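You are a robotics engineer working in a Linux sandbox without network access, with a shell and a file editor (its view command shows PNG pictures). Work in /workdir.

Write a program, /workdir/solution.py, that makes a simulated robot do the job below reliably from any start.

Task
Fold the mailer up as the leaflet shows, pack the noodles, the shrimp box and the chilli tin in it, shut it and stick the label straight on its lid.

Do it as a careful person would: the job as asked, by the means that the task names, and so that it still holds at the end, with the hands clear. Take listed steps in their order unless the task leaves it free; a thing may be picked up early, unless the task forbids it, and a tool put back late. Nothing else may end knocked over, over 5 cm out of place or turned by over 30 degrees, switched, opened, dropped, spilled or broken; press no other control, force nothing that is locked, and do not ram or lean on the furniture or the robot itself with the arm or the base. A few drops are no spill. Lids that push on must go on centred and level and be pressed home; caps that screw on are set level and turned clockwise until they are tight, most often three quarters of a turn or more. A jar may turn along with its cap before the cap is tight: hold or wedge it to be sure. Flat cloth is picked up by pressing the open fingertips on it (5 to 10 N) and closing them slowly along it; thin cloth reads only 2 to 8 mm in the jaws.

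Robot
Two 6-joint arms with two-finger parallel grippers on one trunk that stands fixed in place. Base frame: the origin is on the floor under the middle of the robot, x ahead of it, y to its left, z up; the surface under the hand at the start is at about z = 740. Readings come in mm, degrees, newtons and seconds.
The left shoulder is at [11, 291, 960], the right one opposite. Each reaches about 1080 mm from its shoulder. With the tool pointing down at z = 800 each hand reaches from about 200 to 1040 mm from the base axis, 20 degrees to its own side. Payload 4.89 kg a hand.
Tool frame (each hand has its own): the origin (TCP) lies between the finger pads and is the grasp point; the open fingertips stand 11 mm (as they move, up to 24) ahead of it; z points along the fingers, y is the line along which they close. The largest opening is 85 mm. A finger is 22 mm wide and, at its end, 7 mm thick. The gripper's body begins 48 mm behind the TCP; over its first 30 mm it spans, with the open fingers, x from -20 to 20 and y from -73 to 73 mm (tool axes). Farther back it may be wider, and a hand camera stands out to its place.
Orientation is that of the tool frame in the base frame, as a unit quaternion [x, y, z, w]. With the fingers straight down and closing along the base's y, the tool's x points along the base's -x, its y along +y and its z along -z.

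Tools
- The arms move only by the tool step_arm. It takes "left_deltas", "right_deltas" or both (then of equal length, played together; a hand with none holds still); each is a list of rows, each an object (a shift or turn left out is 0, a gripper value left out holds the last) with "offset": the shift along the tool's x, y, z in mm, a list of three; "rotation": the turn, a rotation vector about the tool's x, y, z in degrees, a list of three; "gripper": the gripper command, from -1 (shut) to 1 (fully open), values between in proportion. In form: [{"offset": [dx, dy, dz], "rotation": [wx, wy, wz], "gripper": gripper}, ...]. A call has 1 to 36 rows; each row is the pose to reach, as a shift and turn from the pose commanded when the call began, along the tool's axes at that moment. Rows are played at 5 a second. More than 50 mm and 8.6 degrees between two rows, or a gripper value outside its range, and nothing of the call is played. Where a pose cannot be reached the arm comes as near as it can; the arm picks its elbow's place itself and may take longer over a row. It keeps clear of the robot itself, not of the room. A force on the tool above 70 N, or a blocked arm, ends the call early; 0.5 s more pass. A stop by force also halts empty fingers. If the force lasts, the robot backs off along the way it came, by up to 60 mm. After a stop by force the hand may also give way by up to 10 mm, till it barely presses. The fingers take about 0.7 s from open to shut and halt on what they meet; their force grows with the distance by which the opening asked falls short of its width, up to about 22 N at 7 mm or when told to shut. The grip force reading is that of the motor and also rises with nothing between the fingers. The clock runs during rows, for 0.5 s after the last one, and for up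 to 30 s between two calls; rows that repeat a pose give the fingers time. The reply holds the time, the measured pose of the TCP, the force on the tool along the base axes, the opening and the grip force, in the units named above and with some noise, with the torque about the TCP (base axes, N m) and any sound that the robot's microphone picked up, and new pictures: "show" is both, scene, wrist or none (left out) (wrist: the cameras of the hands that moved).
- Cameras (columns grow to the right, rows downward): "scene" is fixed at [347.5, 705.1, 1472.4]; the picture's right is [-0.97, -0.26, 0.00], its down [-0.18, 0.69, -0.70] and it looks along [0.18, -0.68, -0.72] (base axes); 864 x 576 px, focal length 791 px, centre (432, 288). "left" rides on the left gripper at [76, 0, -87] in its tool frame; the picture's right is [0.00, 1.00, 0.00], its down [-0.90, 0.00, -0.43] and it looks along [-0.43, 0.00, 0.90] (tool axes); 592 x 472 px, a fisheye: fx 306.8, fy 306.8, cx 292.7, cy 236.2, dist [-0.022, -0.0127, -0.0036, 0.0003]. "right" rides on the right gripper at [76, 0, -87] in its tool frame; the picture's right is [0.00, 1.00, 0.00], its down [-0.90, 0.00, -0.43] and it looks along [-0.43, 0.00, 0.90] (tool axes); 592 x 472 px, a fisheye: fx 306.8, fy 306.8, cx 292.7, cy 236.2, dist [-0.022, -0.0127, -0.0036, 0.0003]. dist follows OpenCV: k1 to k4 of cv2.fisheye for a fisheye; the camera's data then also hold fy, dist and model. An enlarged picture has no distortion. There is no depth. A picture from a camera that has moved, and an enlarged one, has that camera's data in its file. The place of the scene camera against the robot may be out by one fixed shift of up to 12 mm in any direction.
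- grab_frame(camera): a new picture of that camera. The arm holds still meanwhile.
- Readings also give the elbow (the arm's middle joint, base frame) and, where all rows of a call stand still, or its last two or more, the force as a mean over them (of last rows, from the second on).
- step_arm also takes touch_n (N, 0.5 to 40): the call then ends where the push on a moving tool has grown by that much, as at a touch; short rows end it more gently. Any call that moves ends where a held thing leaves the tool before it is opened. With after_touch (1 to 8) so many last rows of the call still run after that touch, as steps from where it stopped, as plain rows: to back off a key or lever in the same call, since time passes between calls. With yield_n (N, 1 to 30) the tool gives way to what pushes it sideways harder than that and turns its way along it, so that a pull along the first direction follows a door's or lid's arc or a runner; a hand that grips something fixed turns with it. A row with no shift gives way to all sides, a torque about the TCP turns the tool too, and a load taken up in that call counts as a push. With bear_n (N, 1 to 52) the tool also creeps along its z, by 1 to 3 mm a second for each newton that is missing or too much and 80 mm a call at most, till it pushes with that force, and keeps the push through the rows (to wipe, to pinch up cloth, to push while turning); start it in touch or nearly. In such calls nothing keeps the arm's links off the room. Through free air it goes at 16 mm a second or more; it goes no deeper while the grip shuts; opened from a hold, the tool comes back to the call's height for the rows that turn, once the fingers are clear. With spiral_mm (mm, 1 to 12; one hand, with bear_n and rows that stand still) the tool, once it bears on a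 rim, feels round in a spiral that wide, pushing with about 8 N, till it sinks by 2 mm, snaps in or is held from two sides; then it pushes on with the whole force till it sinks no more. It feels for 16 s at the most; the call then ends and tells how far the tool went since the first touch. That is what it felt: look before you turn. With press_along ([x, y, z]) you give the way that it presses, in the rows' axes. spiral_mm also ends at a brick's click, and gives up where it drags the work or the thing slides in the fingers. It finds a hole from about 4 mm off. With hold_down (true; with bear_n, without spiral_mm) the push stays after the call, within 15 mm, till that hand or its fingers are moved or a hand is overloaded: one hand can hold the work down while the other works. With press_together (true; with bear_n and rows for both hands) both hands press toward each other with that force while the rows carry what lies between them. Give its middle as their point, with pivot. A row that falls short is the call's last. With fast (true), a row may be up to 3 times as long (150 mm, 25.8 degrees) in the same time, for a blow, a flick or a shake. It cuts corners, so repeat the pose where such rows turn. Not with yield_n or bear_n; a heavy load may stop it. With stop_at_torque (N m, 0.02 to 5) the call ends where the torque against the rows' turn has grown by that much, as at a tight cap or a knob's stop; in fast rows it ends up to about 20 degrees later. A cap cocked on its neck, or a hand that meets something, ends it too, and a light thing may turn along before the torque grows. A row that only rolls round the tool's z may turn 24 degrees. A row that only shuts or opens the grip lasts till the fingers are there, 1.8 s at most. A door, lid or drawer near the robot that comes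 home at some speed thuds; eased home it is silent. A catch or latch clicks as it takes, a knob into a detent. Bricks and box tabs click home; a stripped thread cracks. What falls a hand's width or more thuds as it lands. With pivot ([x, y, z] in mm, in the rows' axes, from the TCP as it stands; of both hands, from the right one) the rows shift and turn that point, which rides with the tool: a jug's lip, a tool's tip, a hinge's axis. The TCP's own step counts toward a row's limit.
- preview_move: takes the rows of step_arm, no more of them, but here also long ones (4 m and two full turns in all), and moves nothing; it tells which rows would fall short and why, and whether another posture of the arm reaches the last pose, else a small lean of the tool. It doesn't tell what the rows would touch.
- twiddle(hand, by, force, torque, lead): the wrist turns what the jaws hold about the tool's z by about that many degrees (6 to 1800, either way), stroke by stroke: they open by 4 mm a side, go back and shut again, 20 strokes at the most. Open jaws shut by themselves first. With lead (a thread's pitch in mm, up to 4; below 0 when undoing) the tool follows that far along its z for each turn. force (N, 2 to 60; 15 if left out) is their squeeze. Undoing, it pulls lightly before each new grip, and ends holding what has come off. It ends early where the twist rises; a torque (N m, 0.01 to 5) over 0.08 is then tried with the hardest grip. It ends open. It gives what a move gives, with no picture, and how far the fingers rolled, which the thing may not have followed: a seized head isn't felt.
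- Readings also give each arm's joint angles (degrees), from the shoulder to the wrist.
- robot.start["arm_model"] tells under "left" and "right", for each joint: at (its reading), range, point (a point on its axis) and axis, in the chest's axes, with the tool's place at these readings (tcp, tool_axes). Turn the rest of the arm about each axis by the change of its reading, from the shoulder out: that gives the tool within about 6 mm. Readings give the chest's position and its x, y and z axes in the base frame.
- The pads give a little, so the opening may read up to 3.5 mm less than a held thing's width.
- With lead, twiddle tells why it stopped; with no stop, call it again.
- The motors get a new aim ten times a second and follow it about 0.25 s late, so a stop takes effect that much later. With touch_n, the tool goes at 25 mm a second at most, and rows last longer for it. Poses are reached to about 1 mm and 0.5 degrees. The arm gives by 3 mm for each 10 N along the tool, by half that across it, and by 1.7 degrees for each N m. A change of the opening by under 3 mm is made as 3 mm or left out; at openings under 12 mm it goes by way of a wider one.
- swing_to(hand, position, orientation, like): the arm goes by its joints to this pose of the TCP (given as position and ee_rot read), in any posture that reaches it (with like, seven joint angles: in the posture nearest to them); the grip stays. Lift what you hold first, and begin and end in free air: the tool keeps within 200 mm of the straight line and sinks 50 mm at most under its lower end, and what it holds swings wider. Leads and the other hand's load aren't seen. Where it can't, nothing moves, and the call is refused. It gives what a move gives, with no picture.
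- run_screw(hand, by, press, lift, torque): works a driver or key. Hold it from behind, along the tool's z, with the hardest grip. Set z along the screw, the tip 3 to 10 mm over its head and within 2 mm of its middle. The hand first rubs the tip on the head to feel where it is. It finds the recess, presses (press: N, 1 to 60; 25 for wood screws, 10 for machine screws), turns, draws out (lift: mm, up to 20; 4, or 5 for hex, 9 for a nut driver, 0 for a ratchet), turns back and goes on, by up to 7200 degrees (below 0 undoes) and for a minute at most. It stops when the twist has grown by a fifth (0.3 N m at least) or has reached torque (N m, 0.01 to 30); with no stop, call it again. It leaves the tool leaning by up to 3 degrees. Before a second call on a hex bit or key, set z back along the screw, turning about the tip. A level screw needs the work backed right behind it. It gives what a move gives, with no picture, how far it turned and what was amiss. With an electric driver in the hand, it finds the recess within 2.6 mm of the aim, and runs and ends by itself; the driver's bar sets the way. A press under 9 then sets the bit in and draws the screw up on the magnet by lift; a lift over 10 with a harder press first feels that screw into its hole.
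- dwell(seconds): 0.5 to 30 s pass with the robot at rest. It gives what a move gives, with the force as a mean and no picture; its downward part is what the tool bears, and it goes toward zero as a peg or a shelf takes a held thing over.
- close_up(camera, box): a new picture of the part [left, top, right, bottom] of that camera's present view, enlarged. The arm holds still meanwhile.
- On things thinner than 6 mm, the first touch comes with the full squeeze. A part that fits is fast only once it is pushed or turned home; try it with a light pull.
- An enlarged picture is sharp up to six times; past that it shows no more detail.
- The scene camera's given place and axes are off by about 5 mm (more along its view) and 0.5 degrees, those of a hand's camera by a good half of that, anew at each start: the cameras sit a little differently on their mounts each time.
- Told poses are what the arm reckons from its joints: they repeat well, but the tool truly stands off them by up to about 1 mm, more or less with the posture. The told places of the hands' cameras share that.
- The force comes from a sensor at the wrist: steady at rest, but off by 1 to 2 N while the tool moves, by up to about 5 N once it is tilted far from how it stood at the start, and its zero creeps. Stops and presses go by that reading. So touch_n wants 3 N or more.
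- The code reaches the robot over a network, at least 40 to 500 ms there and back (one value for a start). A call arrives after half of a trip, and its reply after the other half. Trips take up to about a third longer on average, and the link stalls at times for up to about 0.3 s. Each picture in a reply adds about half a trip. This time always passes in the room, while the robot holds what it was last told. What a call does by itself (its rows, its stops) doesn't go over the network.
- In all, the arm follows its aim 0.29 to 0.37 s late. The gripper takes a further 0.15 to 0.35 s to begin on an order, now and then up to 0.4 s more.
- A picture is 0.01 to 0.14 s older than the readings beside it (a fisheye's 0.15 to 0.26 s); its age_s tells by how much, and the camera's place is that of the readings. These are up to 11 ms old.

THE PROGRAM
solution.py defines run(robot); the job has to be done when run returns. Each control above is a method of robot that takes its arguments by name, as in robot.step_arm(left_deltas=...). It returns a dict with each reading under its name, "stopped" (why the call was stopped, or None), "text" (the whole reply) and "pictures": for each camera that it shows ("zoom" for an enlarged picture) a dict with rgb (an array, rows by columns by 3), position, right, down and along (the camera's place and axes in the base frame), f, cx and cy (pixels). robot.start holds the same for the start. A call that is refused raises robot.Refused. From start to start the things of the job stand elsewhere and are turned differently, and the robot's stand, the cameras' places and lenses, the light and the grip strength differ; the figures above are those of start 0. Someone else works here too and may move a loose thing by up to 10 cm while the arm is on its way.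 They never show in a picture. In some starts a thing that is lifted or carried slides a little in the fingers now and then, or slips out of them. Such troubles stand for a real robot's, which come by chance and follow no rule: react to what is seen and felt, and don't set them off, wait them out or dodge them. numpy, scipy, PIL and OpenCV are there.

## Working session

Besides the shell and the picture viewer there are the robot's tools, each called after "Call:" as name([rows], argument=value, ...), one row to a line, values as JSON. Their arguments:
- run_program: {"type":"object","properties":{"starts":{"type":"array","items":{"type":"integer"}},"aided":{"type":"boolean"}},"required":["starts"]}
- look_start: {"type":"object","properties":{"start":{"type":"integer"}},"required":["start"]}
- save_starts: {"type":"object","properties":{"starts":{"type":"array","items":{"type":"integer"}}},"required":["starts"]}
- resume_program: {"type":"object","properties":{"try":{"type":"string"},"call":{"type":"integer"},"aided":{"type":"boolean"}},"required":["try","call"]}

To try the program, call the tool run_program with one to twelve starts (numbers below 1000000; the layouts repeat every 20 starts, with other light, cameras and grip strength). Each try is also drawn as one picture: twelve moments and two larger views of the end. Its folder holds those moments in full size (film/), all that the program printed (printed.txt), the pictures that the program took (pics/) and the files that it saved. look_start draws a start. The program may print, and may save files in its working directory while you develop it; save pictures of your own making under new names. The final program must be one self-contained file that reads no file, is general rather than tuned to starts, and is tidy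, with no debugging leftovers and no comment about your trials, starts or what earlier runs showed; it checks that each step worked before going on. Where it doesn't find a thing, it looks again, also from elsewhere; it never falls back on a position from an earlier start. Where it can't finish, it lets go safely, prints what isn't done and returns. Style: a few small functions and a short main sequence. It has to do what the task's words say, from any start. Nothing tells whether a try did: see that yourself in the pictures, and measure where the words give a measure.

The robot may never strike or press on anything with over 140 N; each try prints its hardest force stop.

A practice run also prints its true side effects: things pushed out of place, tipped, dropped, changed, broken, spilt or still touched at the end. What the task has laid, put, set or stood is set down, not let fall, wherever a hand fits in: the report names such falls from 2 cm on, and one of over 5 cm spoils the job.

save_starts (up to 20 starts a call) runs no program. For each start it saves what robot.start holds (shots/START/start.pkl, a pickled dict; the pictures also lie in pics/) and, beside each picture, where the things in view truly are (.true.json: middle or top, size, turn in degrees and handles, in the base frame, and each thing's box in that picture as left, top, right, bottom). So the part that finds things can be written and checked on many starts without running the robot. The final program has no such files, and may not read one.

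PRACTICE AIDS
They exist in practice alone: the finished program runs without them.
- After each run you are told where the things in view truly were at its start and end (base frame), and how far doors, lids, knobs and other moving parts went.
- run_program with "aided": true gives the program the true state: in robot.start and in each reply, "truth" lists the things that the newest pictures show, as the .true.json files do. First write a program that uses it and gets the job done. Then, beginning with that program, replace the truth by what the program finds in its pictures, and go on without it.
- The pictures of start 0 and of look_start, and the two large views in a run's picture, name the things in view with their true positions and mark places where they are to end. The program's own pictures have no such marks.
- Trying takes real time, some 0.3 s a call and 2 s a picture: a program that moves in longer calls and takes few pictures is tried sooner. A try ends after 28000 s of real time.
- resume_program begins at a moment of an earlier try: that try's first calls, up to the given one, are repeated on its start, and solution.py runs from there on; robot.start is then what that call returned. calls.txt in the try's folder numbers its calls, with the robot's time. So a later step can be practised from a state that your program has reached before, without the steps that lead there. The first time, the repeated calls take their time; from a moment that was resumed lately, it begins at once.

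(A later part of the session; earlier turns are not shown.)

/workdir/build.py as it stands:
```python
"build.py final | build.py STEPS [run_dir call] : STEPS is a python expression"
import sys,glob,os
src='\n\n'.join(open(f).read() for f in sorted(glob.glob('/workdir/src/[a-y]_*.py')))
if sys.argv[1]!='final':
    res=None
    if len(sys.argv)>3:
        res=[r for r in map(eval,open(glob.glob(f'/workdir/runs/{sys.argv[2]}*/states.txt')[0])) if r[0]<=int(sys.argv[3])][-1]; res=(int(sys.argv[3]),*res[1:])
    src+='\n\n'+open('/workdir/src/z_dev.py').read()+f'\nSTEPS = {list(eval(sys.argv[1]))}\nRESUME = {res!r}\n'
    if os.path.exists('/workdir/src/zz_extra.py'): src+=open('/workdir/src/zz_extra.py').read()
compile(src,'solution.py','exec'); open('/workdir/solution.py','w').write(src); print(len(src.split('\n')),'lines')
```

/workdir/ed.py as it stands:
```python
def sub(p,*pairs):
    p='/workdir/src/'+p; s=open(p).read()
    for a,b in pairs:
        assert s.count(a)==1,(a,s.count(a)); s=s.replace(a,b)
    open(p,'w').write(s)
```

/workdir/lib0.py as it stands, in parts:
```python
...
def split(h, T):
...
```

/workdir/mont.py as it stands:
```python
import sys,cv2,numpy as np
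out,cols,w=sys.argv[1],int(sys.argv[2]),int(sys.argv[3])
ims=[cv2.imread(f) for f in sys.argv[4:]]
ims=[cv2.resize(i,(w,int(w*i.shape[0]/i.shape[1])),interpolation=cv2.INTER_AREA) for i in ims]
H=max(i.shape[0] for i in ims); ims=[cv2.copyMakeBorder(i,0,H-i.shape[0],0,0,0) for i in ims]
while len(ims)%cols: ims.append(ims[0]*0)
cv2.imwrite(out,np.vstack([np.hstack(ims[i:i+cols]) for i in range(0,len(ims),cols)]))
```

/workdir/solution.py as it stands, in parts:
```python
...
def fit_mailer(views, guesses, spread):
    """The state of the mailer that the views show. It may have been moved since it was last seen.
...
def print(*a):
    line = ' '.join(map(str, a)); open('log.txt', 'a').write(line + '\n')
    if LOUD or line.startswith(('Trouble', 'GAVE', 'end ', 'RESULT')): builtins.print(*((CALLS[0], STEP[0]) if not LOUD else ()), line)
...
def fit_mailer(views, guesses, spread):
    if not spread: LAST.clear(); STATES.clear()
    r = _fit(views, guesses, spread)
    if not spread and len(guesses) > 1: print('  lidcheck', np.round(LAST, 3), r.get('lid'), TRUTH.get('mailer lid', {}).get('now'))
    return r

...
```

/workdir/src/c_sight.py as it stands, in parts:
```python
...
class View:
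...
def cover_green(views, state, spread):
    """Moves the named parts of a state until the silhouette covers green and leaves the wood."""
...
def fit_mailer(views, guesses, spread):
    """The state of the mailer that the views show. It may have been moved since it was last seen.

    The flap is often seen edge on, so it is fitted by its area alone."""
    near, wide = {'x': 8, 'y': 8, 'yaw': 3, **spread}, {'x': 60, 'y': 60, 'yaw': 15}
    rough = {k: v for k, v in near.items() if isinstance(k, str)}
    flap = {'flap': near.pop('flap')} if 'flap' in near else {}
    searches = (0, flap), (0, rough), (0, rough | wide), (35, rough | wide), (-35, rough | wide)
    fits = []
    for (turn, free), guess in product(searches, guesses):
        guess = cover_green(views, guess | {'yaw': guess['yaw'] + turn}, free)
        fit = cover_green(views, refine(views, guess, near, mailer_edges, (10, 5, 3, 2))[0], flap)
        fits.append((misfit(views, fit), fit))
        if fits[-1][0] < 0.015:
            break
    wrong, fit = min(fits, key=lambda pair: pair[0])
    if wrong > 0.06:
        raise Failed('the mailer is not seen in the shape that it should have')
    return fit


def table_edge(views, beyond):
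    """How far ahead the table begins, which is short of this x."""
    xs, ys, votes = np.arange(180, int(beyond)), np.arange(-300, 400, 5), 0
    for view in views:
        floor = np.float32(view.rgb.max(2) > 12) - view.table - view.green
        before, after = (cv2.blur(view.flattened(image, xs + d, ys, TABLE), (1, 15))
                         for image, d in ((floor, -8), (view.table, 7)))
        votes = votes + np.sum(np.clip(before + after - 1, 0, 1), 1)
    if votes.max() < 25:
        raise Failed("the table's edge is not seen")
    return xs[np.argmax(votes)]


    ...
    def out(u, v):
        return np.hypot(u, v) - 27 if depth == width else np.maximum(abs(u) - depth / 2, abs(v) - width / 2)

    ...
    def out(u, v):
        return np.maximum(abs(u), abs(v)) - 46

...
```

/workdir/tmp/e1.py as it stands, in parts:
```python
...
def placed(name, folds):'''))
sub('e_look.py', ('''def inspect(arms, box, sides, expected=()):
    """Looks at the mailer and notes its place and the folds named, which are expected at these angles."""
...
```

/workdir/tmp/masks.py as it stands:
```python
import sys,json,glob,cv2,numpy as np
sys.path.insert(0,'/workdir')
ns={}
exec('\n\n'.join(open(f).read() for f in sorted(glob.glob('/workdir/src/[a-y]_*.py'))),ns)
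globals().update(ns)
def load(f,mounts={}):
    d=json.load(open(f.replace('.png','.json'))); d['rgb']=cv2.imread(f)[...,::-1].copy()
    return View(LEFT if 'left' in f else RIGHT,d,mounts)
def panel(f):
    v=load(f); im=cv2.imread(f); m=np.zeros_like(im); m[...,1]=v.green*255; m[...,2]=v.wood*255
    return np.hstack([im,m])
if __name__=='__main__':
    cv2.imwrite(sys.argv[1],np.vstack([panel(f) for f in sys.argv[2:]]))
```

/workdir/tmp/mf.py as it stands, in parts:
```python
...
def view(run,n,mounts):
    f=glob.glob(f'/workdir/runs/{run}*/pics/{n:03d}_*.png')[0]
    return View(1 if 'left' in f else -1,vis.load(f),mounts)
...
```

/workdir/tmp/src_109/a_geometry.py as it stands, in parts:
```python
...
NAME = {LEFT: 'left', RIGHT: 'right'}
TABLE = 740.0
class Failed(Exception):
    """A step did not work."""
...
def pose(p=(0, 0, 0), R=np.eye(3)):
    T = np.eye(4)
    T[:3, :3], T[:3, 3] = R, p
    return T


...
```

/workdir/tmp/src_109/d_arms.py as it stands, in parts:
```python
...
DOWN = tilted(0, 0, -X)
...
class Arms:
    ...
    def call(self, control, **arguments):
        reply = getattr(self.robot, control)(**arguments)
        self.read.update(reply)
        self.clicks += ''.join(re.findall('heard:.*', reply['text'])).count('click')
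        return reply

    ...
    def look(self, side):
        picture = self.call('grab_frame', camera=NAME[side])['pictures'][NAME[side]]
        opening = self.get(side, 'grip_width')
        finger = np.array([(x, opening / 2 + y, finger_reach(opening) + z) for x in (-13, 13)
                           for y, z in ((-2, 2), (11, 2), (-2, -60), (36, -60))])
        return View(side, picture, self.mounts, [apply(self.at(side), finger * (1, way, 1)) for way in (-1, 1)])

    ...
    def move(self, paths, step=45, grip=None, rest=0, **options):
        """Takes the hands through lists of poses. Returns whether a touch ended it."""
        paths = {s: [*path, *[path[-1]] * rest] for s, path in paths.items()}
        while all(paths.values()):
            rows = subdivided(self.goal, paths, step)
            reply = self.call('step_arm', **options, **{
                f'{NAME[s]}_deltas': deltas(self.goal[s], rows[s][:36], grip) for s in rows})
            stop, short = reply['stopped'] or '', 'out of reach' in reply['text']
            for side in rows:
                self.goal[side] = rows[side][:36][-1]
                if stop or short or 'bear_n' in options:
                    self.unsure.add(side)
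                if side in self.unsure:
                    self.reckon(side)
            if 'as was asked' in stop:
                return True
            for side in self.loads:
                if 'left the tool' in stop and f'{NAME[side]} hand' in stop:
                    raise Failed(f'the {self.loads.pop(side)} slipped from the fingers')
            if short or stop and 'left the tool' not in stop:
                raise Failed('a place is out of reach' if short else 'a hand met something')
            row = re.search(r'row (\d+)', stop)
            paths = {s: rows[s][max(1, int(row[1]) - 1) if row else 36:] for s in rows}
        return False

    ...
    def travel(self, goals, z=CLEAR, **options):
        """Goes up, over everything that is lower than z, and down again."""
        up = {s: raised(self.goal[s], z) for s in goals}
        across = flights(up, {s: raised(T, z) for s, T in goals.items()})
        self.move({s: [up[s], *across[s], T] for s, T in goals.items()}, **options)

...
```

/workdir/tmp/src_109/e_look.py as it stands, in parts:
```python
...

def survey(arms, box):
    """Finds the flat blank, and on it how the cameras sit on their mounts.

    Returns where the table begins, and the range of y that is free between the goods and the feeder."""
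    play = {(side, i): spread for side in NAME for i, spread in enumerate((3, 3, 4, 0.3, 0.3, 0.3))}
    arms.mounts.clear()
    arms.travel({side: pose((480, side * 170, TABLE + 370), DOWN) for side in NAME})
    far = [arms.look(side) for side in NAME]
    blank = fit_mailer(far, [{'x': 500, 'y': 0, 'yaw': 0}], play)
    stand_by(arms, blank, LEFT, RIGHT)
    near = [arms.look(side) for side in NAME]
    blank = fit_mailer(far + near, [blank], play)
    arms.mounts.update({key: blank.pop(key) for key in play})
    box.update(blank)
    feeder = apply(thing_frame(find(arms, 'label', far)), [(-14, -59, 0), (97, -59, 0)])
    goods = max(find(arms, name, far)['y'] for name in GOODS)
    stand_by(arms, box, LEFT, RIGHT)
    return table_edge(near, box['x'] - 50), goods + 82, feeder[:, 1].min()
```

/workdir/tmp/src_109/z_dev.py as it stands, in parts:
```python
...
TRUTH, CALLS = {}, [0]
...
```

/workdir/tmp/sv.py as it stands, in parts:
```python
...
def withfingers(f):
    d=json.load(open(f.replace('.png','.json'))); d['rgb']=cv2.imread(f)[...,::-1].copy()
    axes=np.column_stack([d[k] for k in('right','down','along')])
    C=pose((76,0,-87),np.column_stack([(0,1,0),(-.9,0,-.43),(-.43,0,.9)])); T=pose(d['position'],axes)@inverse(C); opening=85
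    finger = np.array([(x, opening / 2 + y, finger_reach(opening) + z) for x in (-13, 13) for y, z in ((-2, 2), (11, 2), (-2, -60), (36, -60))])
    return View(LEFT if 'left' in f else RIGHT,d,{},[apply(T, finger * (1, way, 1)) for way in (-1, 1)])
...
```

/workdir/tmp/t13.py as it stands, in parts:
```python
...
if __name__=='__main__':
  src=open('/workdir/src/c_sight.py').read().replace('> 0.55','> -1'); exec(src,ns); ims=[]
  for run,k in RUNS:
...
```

View /workdir/tmp/o.png

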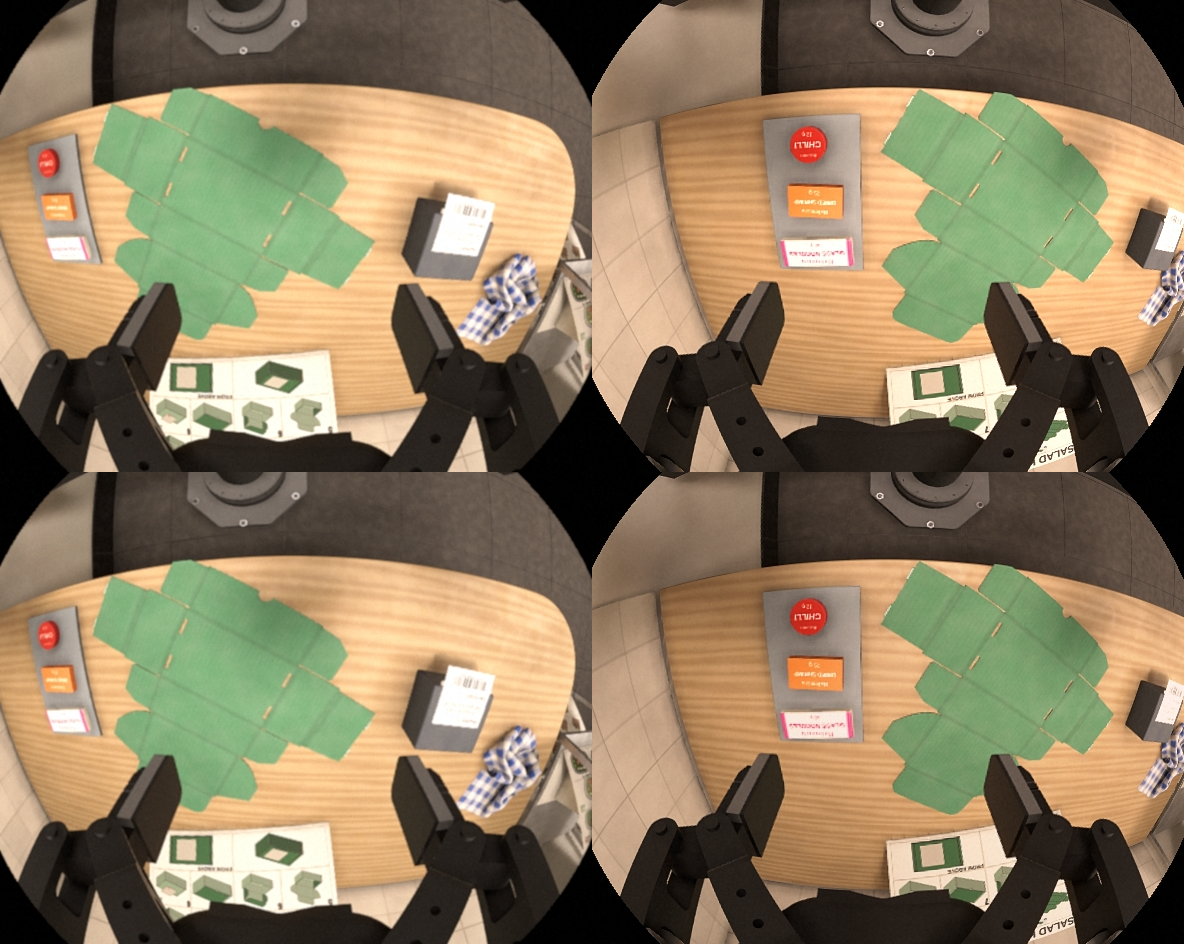

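```bash
cd /workdir && cat > tmp/sv2.py <<'E'
import sys; sys.path.insert(0,'/workdir/tmp')
from sv import *
vs=[withfingers(f'/workdir/runs/109_start136/pics/{p}.png') for p in ('002_left','003_right')]
m=ns['misfit']
def mf(v,s):
    r=m(v,s); print(round(float(r),3),ab(s)); return r
ns['misfit']=mf
try: print(ab(fit_mailer(vs,[{'x':500,'y':0,'yaw':0}],play)))
except Failed as e: print(e)
E
python tmp/sv2.py; grep -n "fits\[-1\]" -B6 -A6 runs/109_start136/solution.py
```

```text
0.308 {'x': 499.5, 'y': 0.6, 'yaw': 2.4}
0.255 {'x': 535.5, 'y': -3.6, 'yaw': -4.2}
0.0 {'x': 556.3, 'y': 65.5, 'yaw': -29.9}
{'x': 556.3, 'y': 65.5, 'yaw': -29.9}
344-    searches = (0, flap), (0, rough), (0, rough | wide), (35, rough | wide), (-35, rough | wide)
345-    fits = []
346-    for (turn, free), guess in product(searches, guesses):
347-        guess = cover_green(views, guess | {'yaw': guess['yaw'] + turn}, free)
348-        fit = cover_green(views, refine(views, guess, near, mailer_edges, (10, 5, 3, 2))[0], flap)
349-        fits.append((misfit(views, fit), fit))
350:        if fits[-1][0] < 0.015:
351-            break
352-    wrong, fit = min(fits, key=lambda pair: pair[0])
353-    if wrong > 0.06:
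354-        raise Failed('the mailer is not seen in the shape that it should have')
355-    return fit
356-
```

```bash
cd /workdir && python - <<'E'
from ed import sub
sub('c_sight.py',("((floor, -8), (view.table, 7))","((floor, -6), (view.table, 9))"),("votes.max() < 25","votes.max() < 45"))
E
cat > src/zz_extra.py <<'E'

LOUD = True
import pickle
_m2 = misfit
def misfit(v, s):
    r = _m2(v, s); print('   mf', round(float(r), 3), {k: round(float(x), 1) for k, x in s.items()})
    if CALLS[0] == 3: pickle.dump([(x.lens, x.green, x.wood) for x in v], open('views.pkl', 'wb'))
    return r
E
python build.py '[]'
```

```text
1473 lines
```

Call:
run_program(starts=[136])

```text
start 136: the program ran to its end; ended at 19 s after 10 calls; force stops 0; side effects: none; picture: runs/110_start136/film.png
truly, at the start (base frame, mm): mailer middle [559.0, 68.0, 741.0], turned -120.0 degrees; noodles middle [642.0, -281.0, 758.0], turned -88.0 degrees; mailer inside top [562.0, 66.0, 743.0], turned -120.0 degrees; shrimp box middle [554.0, -276.0, 758.0], turned -93.0 degrees; chilli tin middle [466.0, -280.0, 758.0], turned -90.0 degrees; label middle [574.0, 434.0, 815.0], turned -97.0 degrees; goods board middle [554.0, -281.0, 745.0], turned -90.0 degrees; mailer left front ear middle [536.0, 223.0, 741.0], turned to -0.0 degrees (shut 90.0, open 0.0); mailer front wall middle [474.0, 117.0, 741.0], turned to 0.0 degrees (shut 90.0, open 0.0); mailer left outer wall middle [626.0, 185.0, 741.0], turned to 0.0 degrees (shut 90.0, open 0.0); mailer left wall top middle [646.0, 220.0, 741.0], turned to 0.0 degrees (shut 90.0, open 0.0); mailer right inner wall middle [452.0, -118.0, 741.0], turned to 0.0 degrees (shut 90.0, open 0.0); mailer left inner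 wall middle [666.0, 254.0, 741.0], turned to 0.0 degrees (shut 90.0, open 0.0); mailer right back ear middle [582.0, -86.0, 741.0], turned to 0.0 degrees (shut 90.0, open 0.0); mailer right lid wing middle [671.0, -128.0, 741.0], turned to 0.0 degrees (shut 90.0, open 0.0); mailer right wall top middle [472.0, -83.0, 741.0], turned to 0.0 degrees (shut 90.0, open 0.0)
truly, at the end (base frame, mm): mailer middle [559.0, 68.0, 741.0], turned -120.0 degrees; noodles middle [642.0, -281.0, 758.0], turned -88.0 degrees; mailer inside top [562.0, 66.0, 743.0], turned -120.0 degrees; shrimp box middle [554.0, -276.0, 758.0], turned -93.0 degrees; chilli tin middle [466.0, -280.0, 758.0], turned -90.0 degrees; label middle [574.0, 434.0, 815.0], turned -97.0 degrees; mailer right back ear middle [582.0, -86.0, 741.0], turned to 0.0 degrees (shut 90.0, open 0.0); mailer left front ear middle [536.0, 223.0, 741.0], turned to -0.0 degrees (shut 90.0, open 0.0); mailer right outer wall middle [492.0, -49.0, 741.0], turned to 0.0 degrees (shut 90.0, open 0.0); mailer left outer wall middle [626.0, 185.0, 741.0], turned to 0.0 degrees (shut 90.0, open 0.0); mailer right wall top middle [472.0, -83.0, 741.0], turned to 0.0 degrees (shut 90.0, open 0.0); mailer left wall top middle [646.0, 220.0, 741.0], turned to 0.0 degrees (shut 90.0, open 0.0); mailer right inner wall middle [452.0, -118.0, 741.0], turned to 0.0 degrees (shut 90.0, open 0.0); mailer left inner wall middle [666.0, 254.0, 741.0], turned to 0.0 degrees (shut 90.0, open 0.0); mailer right lid wing middle [671.0, -128.0, 741.0], turned to 0.0 degrees (shut 90.0, open 0.0); label feeder middle [610.0, 429.0, 777.0], turned -97.0 degrees
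truly, parts that move: mailer left front ear turns from 90 (shut) to 0 (open) degrees: -0 at the start, -0 to -0 on the way, -0 at the end; mailer front wall turns from 90 (shut) to 0 (open) degrees: 0 at the start, 0 to 0 on the way, 0 at the end; mailer left outer wall turns from 90 (shut) to 0 (open) degrees: 0 at the start, 0 to 0 on the way, 0 at the end; mailer left wall top turns from 90 (shut) to 0 (open) degrees: 0 at the start, 0 to 0 on the way, 0 at the end; mailer right inner wall turns from 90 (shut) to 0 (open) degrees: 0 at the start, 0 to 0 on the way, 0 at the end; mailer left inner wall turns from 90 (shut) to 0 (open) degrees: 0 at the start, 0 to 0 on the way, 0 at the end; mailer right back ear turns from 90 (shut) to 0 (open) degrees: 0 at the start, 0 to 0 on the way, 0 at the end; mailer right lid wing turns from 90 (shut) to 0 (open) degrees: 0 at the start, 0 to 0 on the way, 0 at the end
== survey () call 0 t 0.0
   mf 0.305 {'x': 498.4, 'y': 2.2, 'yaw': 2.2, (1, 0): 1.4, (1, 1): -0.7, (1, 2): -14.9, (1, 3): 0.1, (1, 4): 0.1, (1, 5): 0.1, (-1, 0): -2.4, (-1, 1): 1.7, (-1, 2): -32.7, (-1, 3): -0.4, (-1, 4): -0.3, (-1, 5): -3.3}
   mf 0.258 {'x': 537.8, 'y': 7.7, 'yaw': -4.1, (1, 0): -0.1, (1, 1): 0.2, (1, 2): 5.1, (1, 3): 0.0, (1, 4): 1.5, (1, 5): -0.1, (-1, 0): -0.5, (-1, 1): -0.4, (-1, 2): -2.8, (-1, 3): -0.0, (-1, 4): -0.0, (-1, 5): 2.2}
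   mf 0.253 {'x': 534.6, 'y': 2.7, 'yaw': -5.0, (1, 0): 0.4, (1, 1): -0.0, (1, 2): 8.3, (1, 3): 0.1, (1, 4): 0.6, (1, 5): 0.0, (-1, 0): -0.8, (-1, 1): 0.4, (-1, 2): -5.4, (-1, 3): -0.0, (-1, 4): 0.0, (-1, 5): 0.1}
   mf 0.199 {'x': 584.0, 'y': 29.9, 'yaw': 78.6, (1, 0): 1.0, (1, 1): 0.9, (1, 2): -8.5, (1, 3): -0.0, (1, 4): 4.1, (1, 5): -0.1, (-1, 0): -1.2, (-1, 1): -0.7, (-1, 2): 13.0, (-1, 3): 0.3, (-1, 4): 3.8, (-1, 5): 0.1}
   mf 0.255 {'x': 537.0, 'y': -1.5, 'yaw': -4.0, (1, 0): 0.9, (1, 1): -1.0, (1, 2): 7.5, (1, 3): -0.0, (1, 4): 0.3, (1, 5): -0.0, (-1, 0): -0.6, (-1, 1): 0.9, (-1, 2): -4.4, (-1, 3): -0.1, (-1, 4): -0.1, (-1, 5): 0.1}
Trouble: the mailer is not seen in the shape that it should have.
   mf 0.297 {'x': 497.0, 'y': 8.7, 'yaw': -1.3, (1, 0): 0.7, (1, 1): 5.0, (1, 2): -16.2, (1, 3): -0.0, (1, 4): 0.0, (1, 5): 3.6, (-1, 0): -1.6, (-1, 1): -0.3, (-1, 2): -13.2, (-1, 3): 0.1, (-1, 4): -0.1, (-1, 5): -0.1}
   mf 0.0 {'x': 556.2, 'y': 64.6, 'yaw': -30.0, (1, 0): 1.0, (1, 1): -0.5, (1, 2): 4.9, (1, 3): -0.3, (1, 4): 0.2, (1, 5): -0.0, (-1, 0): -1.4, (-1, 1): 0.1, (-1, 2): -2.0, (-1, 3): -0.1, (-1, 4): -0.1, (-1, 5): 0.0}
   mf 0.0 {'x': 558.4, 'y': 66.7, 'yaw': -29.9, (1, 0): 2.9, (1, 1): 2.6, (1, 2): 5.7, (1, 3): -0.2, (1, 4): 0.2, (1, 5): -0.1, (-1, 0): 0.8, (-1, 1): 1.1, (-1, 2): -1.2, (-1, 3): -0.2, (-1, 4): -0.1, (-1, 5): -0.0}
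  spot 9 label [574.2 434.5 815.   -6.9  94.2] None
  spot 9 noodles [ 641. -283.  750.    2.    1.] None
  spot 9 shrimp box [ 554.  -280.   750.    -2.     0.9] None
  spot 9 chilli tin [ 467. -283.  750.    0.    1.] None
  plan [ 382.  -198.   364.3] mounts [[2.9, 2.6, 5.7, -0.2, 0.2, -0.1], [0.8, 1.1, -1.2, -0.2, -0.1, -0.0]]
end call 10 t 19.0
```

```bash
cd /workdir && rm src/zz_extra.py && python - <<'E'
from ed import sub
sub('c_sight.py',('''    near, wide = {'x': 8, 'y': 8, 'yaw': 3, **spread}, {'x': 60, 'y': 60, 'yaw': 15}
''','''    near, wide = {'x': 8, 'y': 8, 'yaw': 3, **spread}, {'x': 40, 'y': 40}
'''),
('''    searches = (0, flap), (0, rough), (0, rough | wide), (35, rough | wide), (-35, rough | wide)
    fits = []
    for (turn, free), guess in product(searches, guesses):
        guess = cover_green(views, guess | {'yaw': guess['yaw'] + turn}, free)
''','''    searches = (0, {}, flap), (0, {}, rough), *((turn, wide, rough | wide) for turn in (0, -25, 25, -50, 50))
    fits = []
    for (turn, first, then), guess in product(searches, guesses):
        guess = cover_green(views, cover_green(views, guess | {'yaw': guess['yaw'] + turn}, first), then)
'''))
sub('e_look.py',('''def survey(arms, box):
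''','''def find_blank(arms, play):
    """Looks over the table until the flat blank is seen. Returns its place and the pictures."""
    for x in (480, 600, 400):
        arms.travel({side: pose((x, side * 170, TABLE + 370), DOWN) for side in NAME})
        views = [arms.look(side) for side in NAME]
        with suppress(Failed):
            return fit_mailer(views, [{'x': x + 20, 'y': 0, 'yaw': 0}], play), views
    raise Failed('the blank cannot be found')


def survey(arms, box):
'''),('''    arms.travel({side: pose((480, side * 170, TABLE + 370), DOWN) for side in NAME})
    far = [arms.look(side) for side in NAME]
    blank = fit_mailer(far, [{'x': 500, 'y': 0, 'yaw': 0}], play)
''','''    blank, far = find_blank(arms, play)
'''))
E
nproc; cat > tmp/sv3.py <<'E'
import sys; sys.path.insert(0,'/workdir/tmp')
from sv import *
from multiprocessing import Pool
def job(d):
    cv2.setNumThreads(1)
    R=list(map(eval,open(d+'/states.txt'))); b=R[0][2]['box']
    vs=[withfingers(f'{d}/pics/{p}.png') for p in ('002_left','003_right')]
    rng=np.random.default_rng(int(d.split('start')[1])); out=[]
    for i in range(5):
        g={'x':500,'y':0,'yaw':0} if i==0 else {'x':b['x']+rng.uniform(-140,140),'y':b['y']+rng.uniform(-140,140),'yaw':b['yaw']+rng.uniform(-45,45)}
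        t=time.process_time()
        try: f=fit_mailer(vs,[g],play); ok=abs(f['x']-b['x'])+abs(f['y']-b['y'])<10 and abs(f['yaw']-b['yaw'])<2
        except Failed: ok=None
        out.append(f'{ok}/{time.process_time()-t:.0f}')
    return os.path.basename(d)+' '+' '.join(out)
ds=[d for d in sorted(glob.glob('/workdir/runs/10[69]*'))]
with Pool(4) as p: print('\n'.join(p.map(job,ds)))
E
OMP_NUM_THREADS=1 python tmp/sv3.py
```

```text
2
106_start100 True/2 True/2 True/2 True/2 True/2
106_start101 True/2 True/2 True/2 True/2 True/2
106_start106 True/2 True/1 True/5 True/2 True/2
106_start108 True/2 True/2 True/2 True/2 True/1
106_start109 True/2 True/1 True/2 True/2 True/1
106_start110 True/2 True/2 True/2 True/2 True/2
106_start114 True/2 True/1 True/2 True/2 True/2
106_start115 True/1 True/2 True/1 True/1 True/1
109_start122 True/2 True/2 True/2 True/2 True/2
109_start123 True/2 True/1 True/2 True/2 True/2
109_start124 True/2 True/2 True/2 True/2 True/2
109_start125 True/2 True/2 True/2 True/2 True/2
109_start127 True/1 True/2 True/2 True/2 True/2
109_start131 True/2 True/2 True/4 True/2 True/1
109_start132 True/2 True/1 True/2 True/2 True/1
109_start133 True/1 True/2 True/2 True/2 True/2
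109_start136 True/4 True/1 True/2 True/2 True/2
109_start137 True/1 True/1 True/1 True/1 True/1
109_start138 True/2 True/2 True/1 True/2 True/2
109_start139 True/2 True/2 True/2 True/2 True/2
```

```bash
cd /workdir && cat > tmp/pc.py <<'E'
"pc.py run call... : files of the pictures taken at these calls"
import sys,os
run=sys.argv[1]; P=f'/workdir/runs/{run}/pics/'; fs=sorted(f for f in os.listdir(P) if f.endswith('png') and not f.startswith('000'))
calls=[int(l.split()[0]) for l in open(f'/workdir/runs/{run}/calls.txt') if 'grab_frame' in l]
d=dict(zip(calls,fs)); print(*[P+d[int(c)] for c in sys.argv[2:]])
E
sed -n '205,233p' runs/109_start138/calls.txt | tr '\n' ';' | sed 's/step_arm/s/g; s/grab_frame/G/g'; python mont.py tmp/o.png 3 592 $(python tmp/pc.py 109_start138 194 207 208 230 232 233)
```

```text
205 485.1 s s;206 489.2 s s;207 489.3 s G;208 489.9 s G;209 495.8 s s;210 496.7 s s;211 500.9 s s;212 502.6 s s;213 503.8 s s;214 505.5 s s;215 507.9 s s;216 508.9 s s;217 509.9 s s;218 511.7 s s;219 514.9 s s;220 515.0 s G;221 515.1 s G;222 517.1 s s;223 519.7 s s;224 519.8 s G;225 521.3 s s;226 523.6 s s;227 526.1 s s;228 526.2 s G;229 532.0 s s;230 532.1 s G;231 534.1 s s;232 534.2 s G;233 534.8 s G;
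```

View /workdir/tmp/o.png

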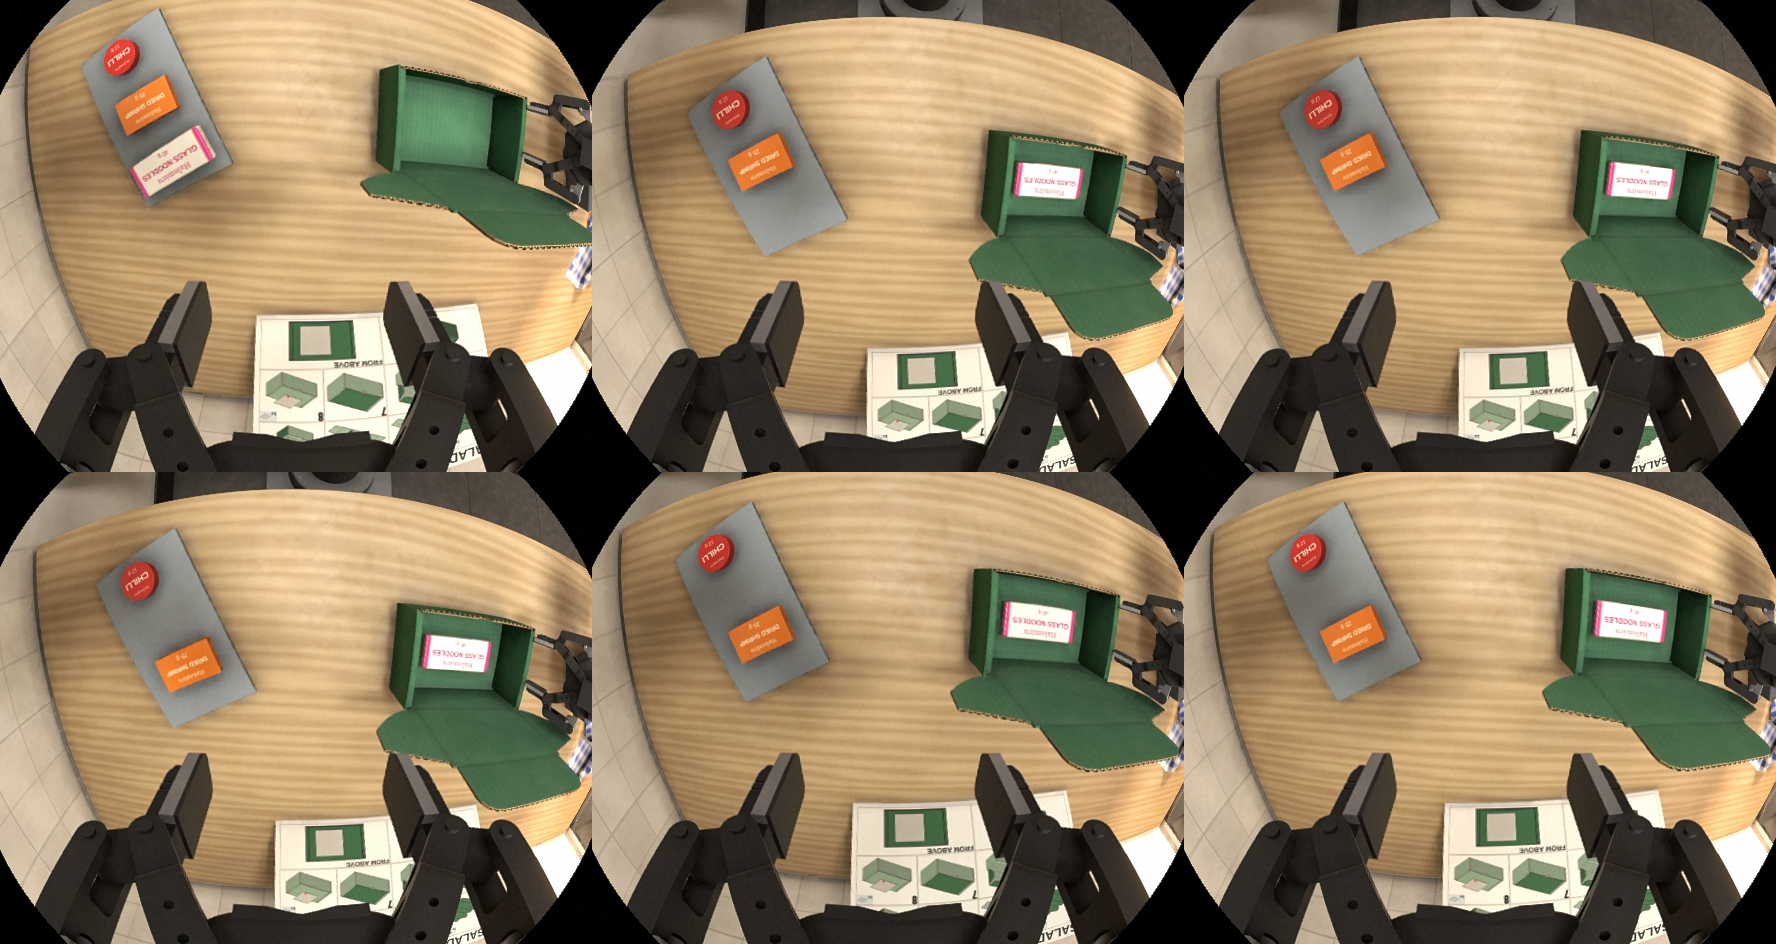

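```bash
cd /workdir && cat > tmp/contents.py <<'E'
"contents.py RUNPREFIX : the tray's inside (last look before the lid is shut) and the last picture of each try"
import sys,os,glob,json,cv2,numpy as np; sys.path.insert(0,'/workdir/tmp')
from masks import *
tiles=[]
for d in sorted(glob.glob(f'/workdir/runs/{sys.argv[1]}_*')):
    fs=sorted(glob.glob(d+'/pics/*_left.png'))
    best=None
    for f in fs:
        j=json.load(open(f.replace('.png','.json')))
        if j['along'][1]<-0.5 and j['position'][2]>1150:
            im=cv2.imread(f)[130:330,210:390]; hsv=cv2.cvtColor(im,cv2.COLOR_BGR2HSV)
            red=(((hsv[...,0]<6)|(hsv[...,0]>174))&(hsv[...,1]>110))[40:150,50:130].sum()
            if red>150 and best is None and int(os.path.basename(f)[:3])>230: best=im
    best=best if best is not None else np.zeros((200,180,3),np.uint8)
    t=cv2.resize(best,None,fx=1.6,fy=1.6); cv2.putText(t,d.split('start')[1],(5,25),0,.9,(255,0,0),2); tiles.append(t)
while len(tiles)%6: tiles.append(tiles[0]*0)
cv2.imwrite('/workdir/tmp/o.png',np.vstack([np.hstack(tiles[i:i+6]) for i in range(0,len(tiles),6)]))
E
python tmp/contents.py 109
```

```text
(no output)
```

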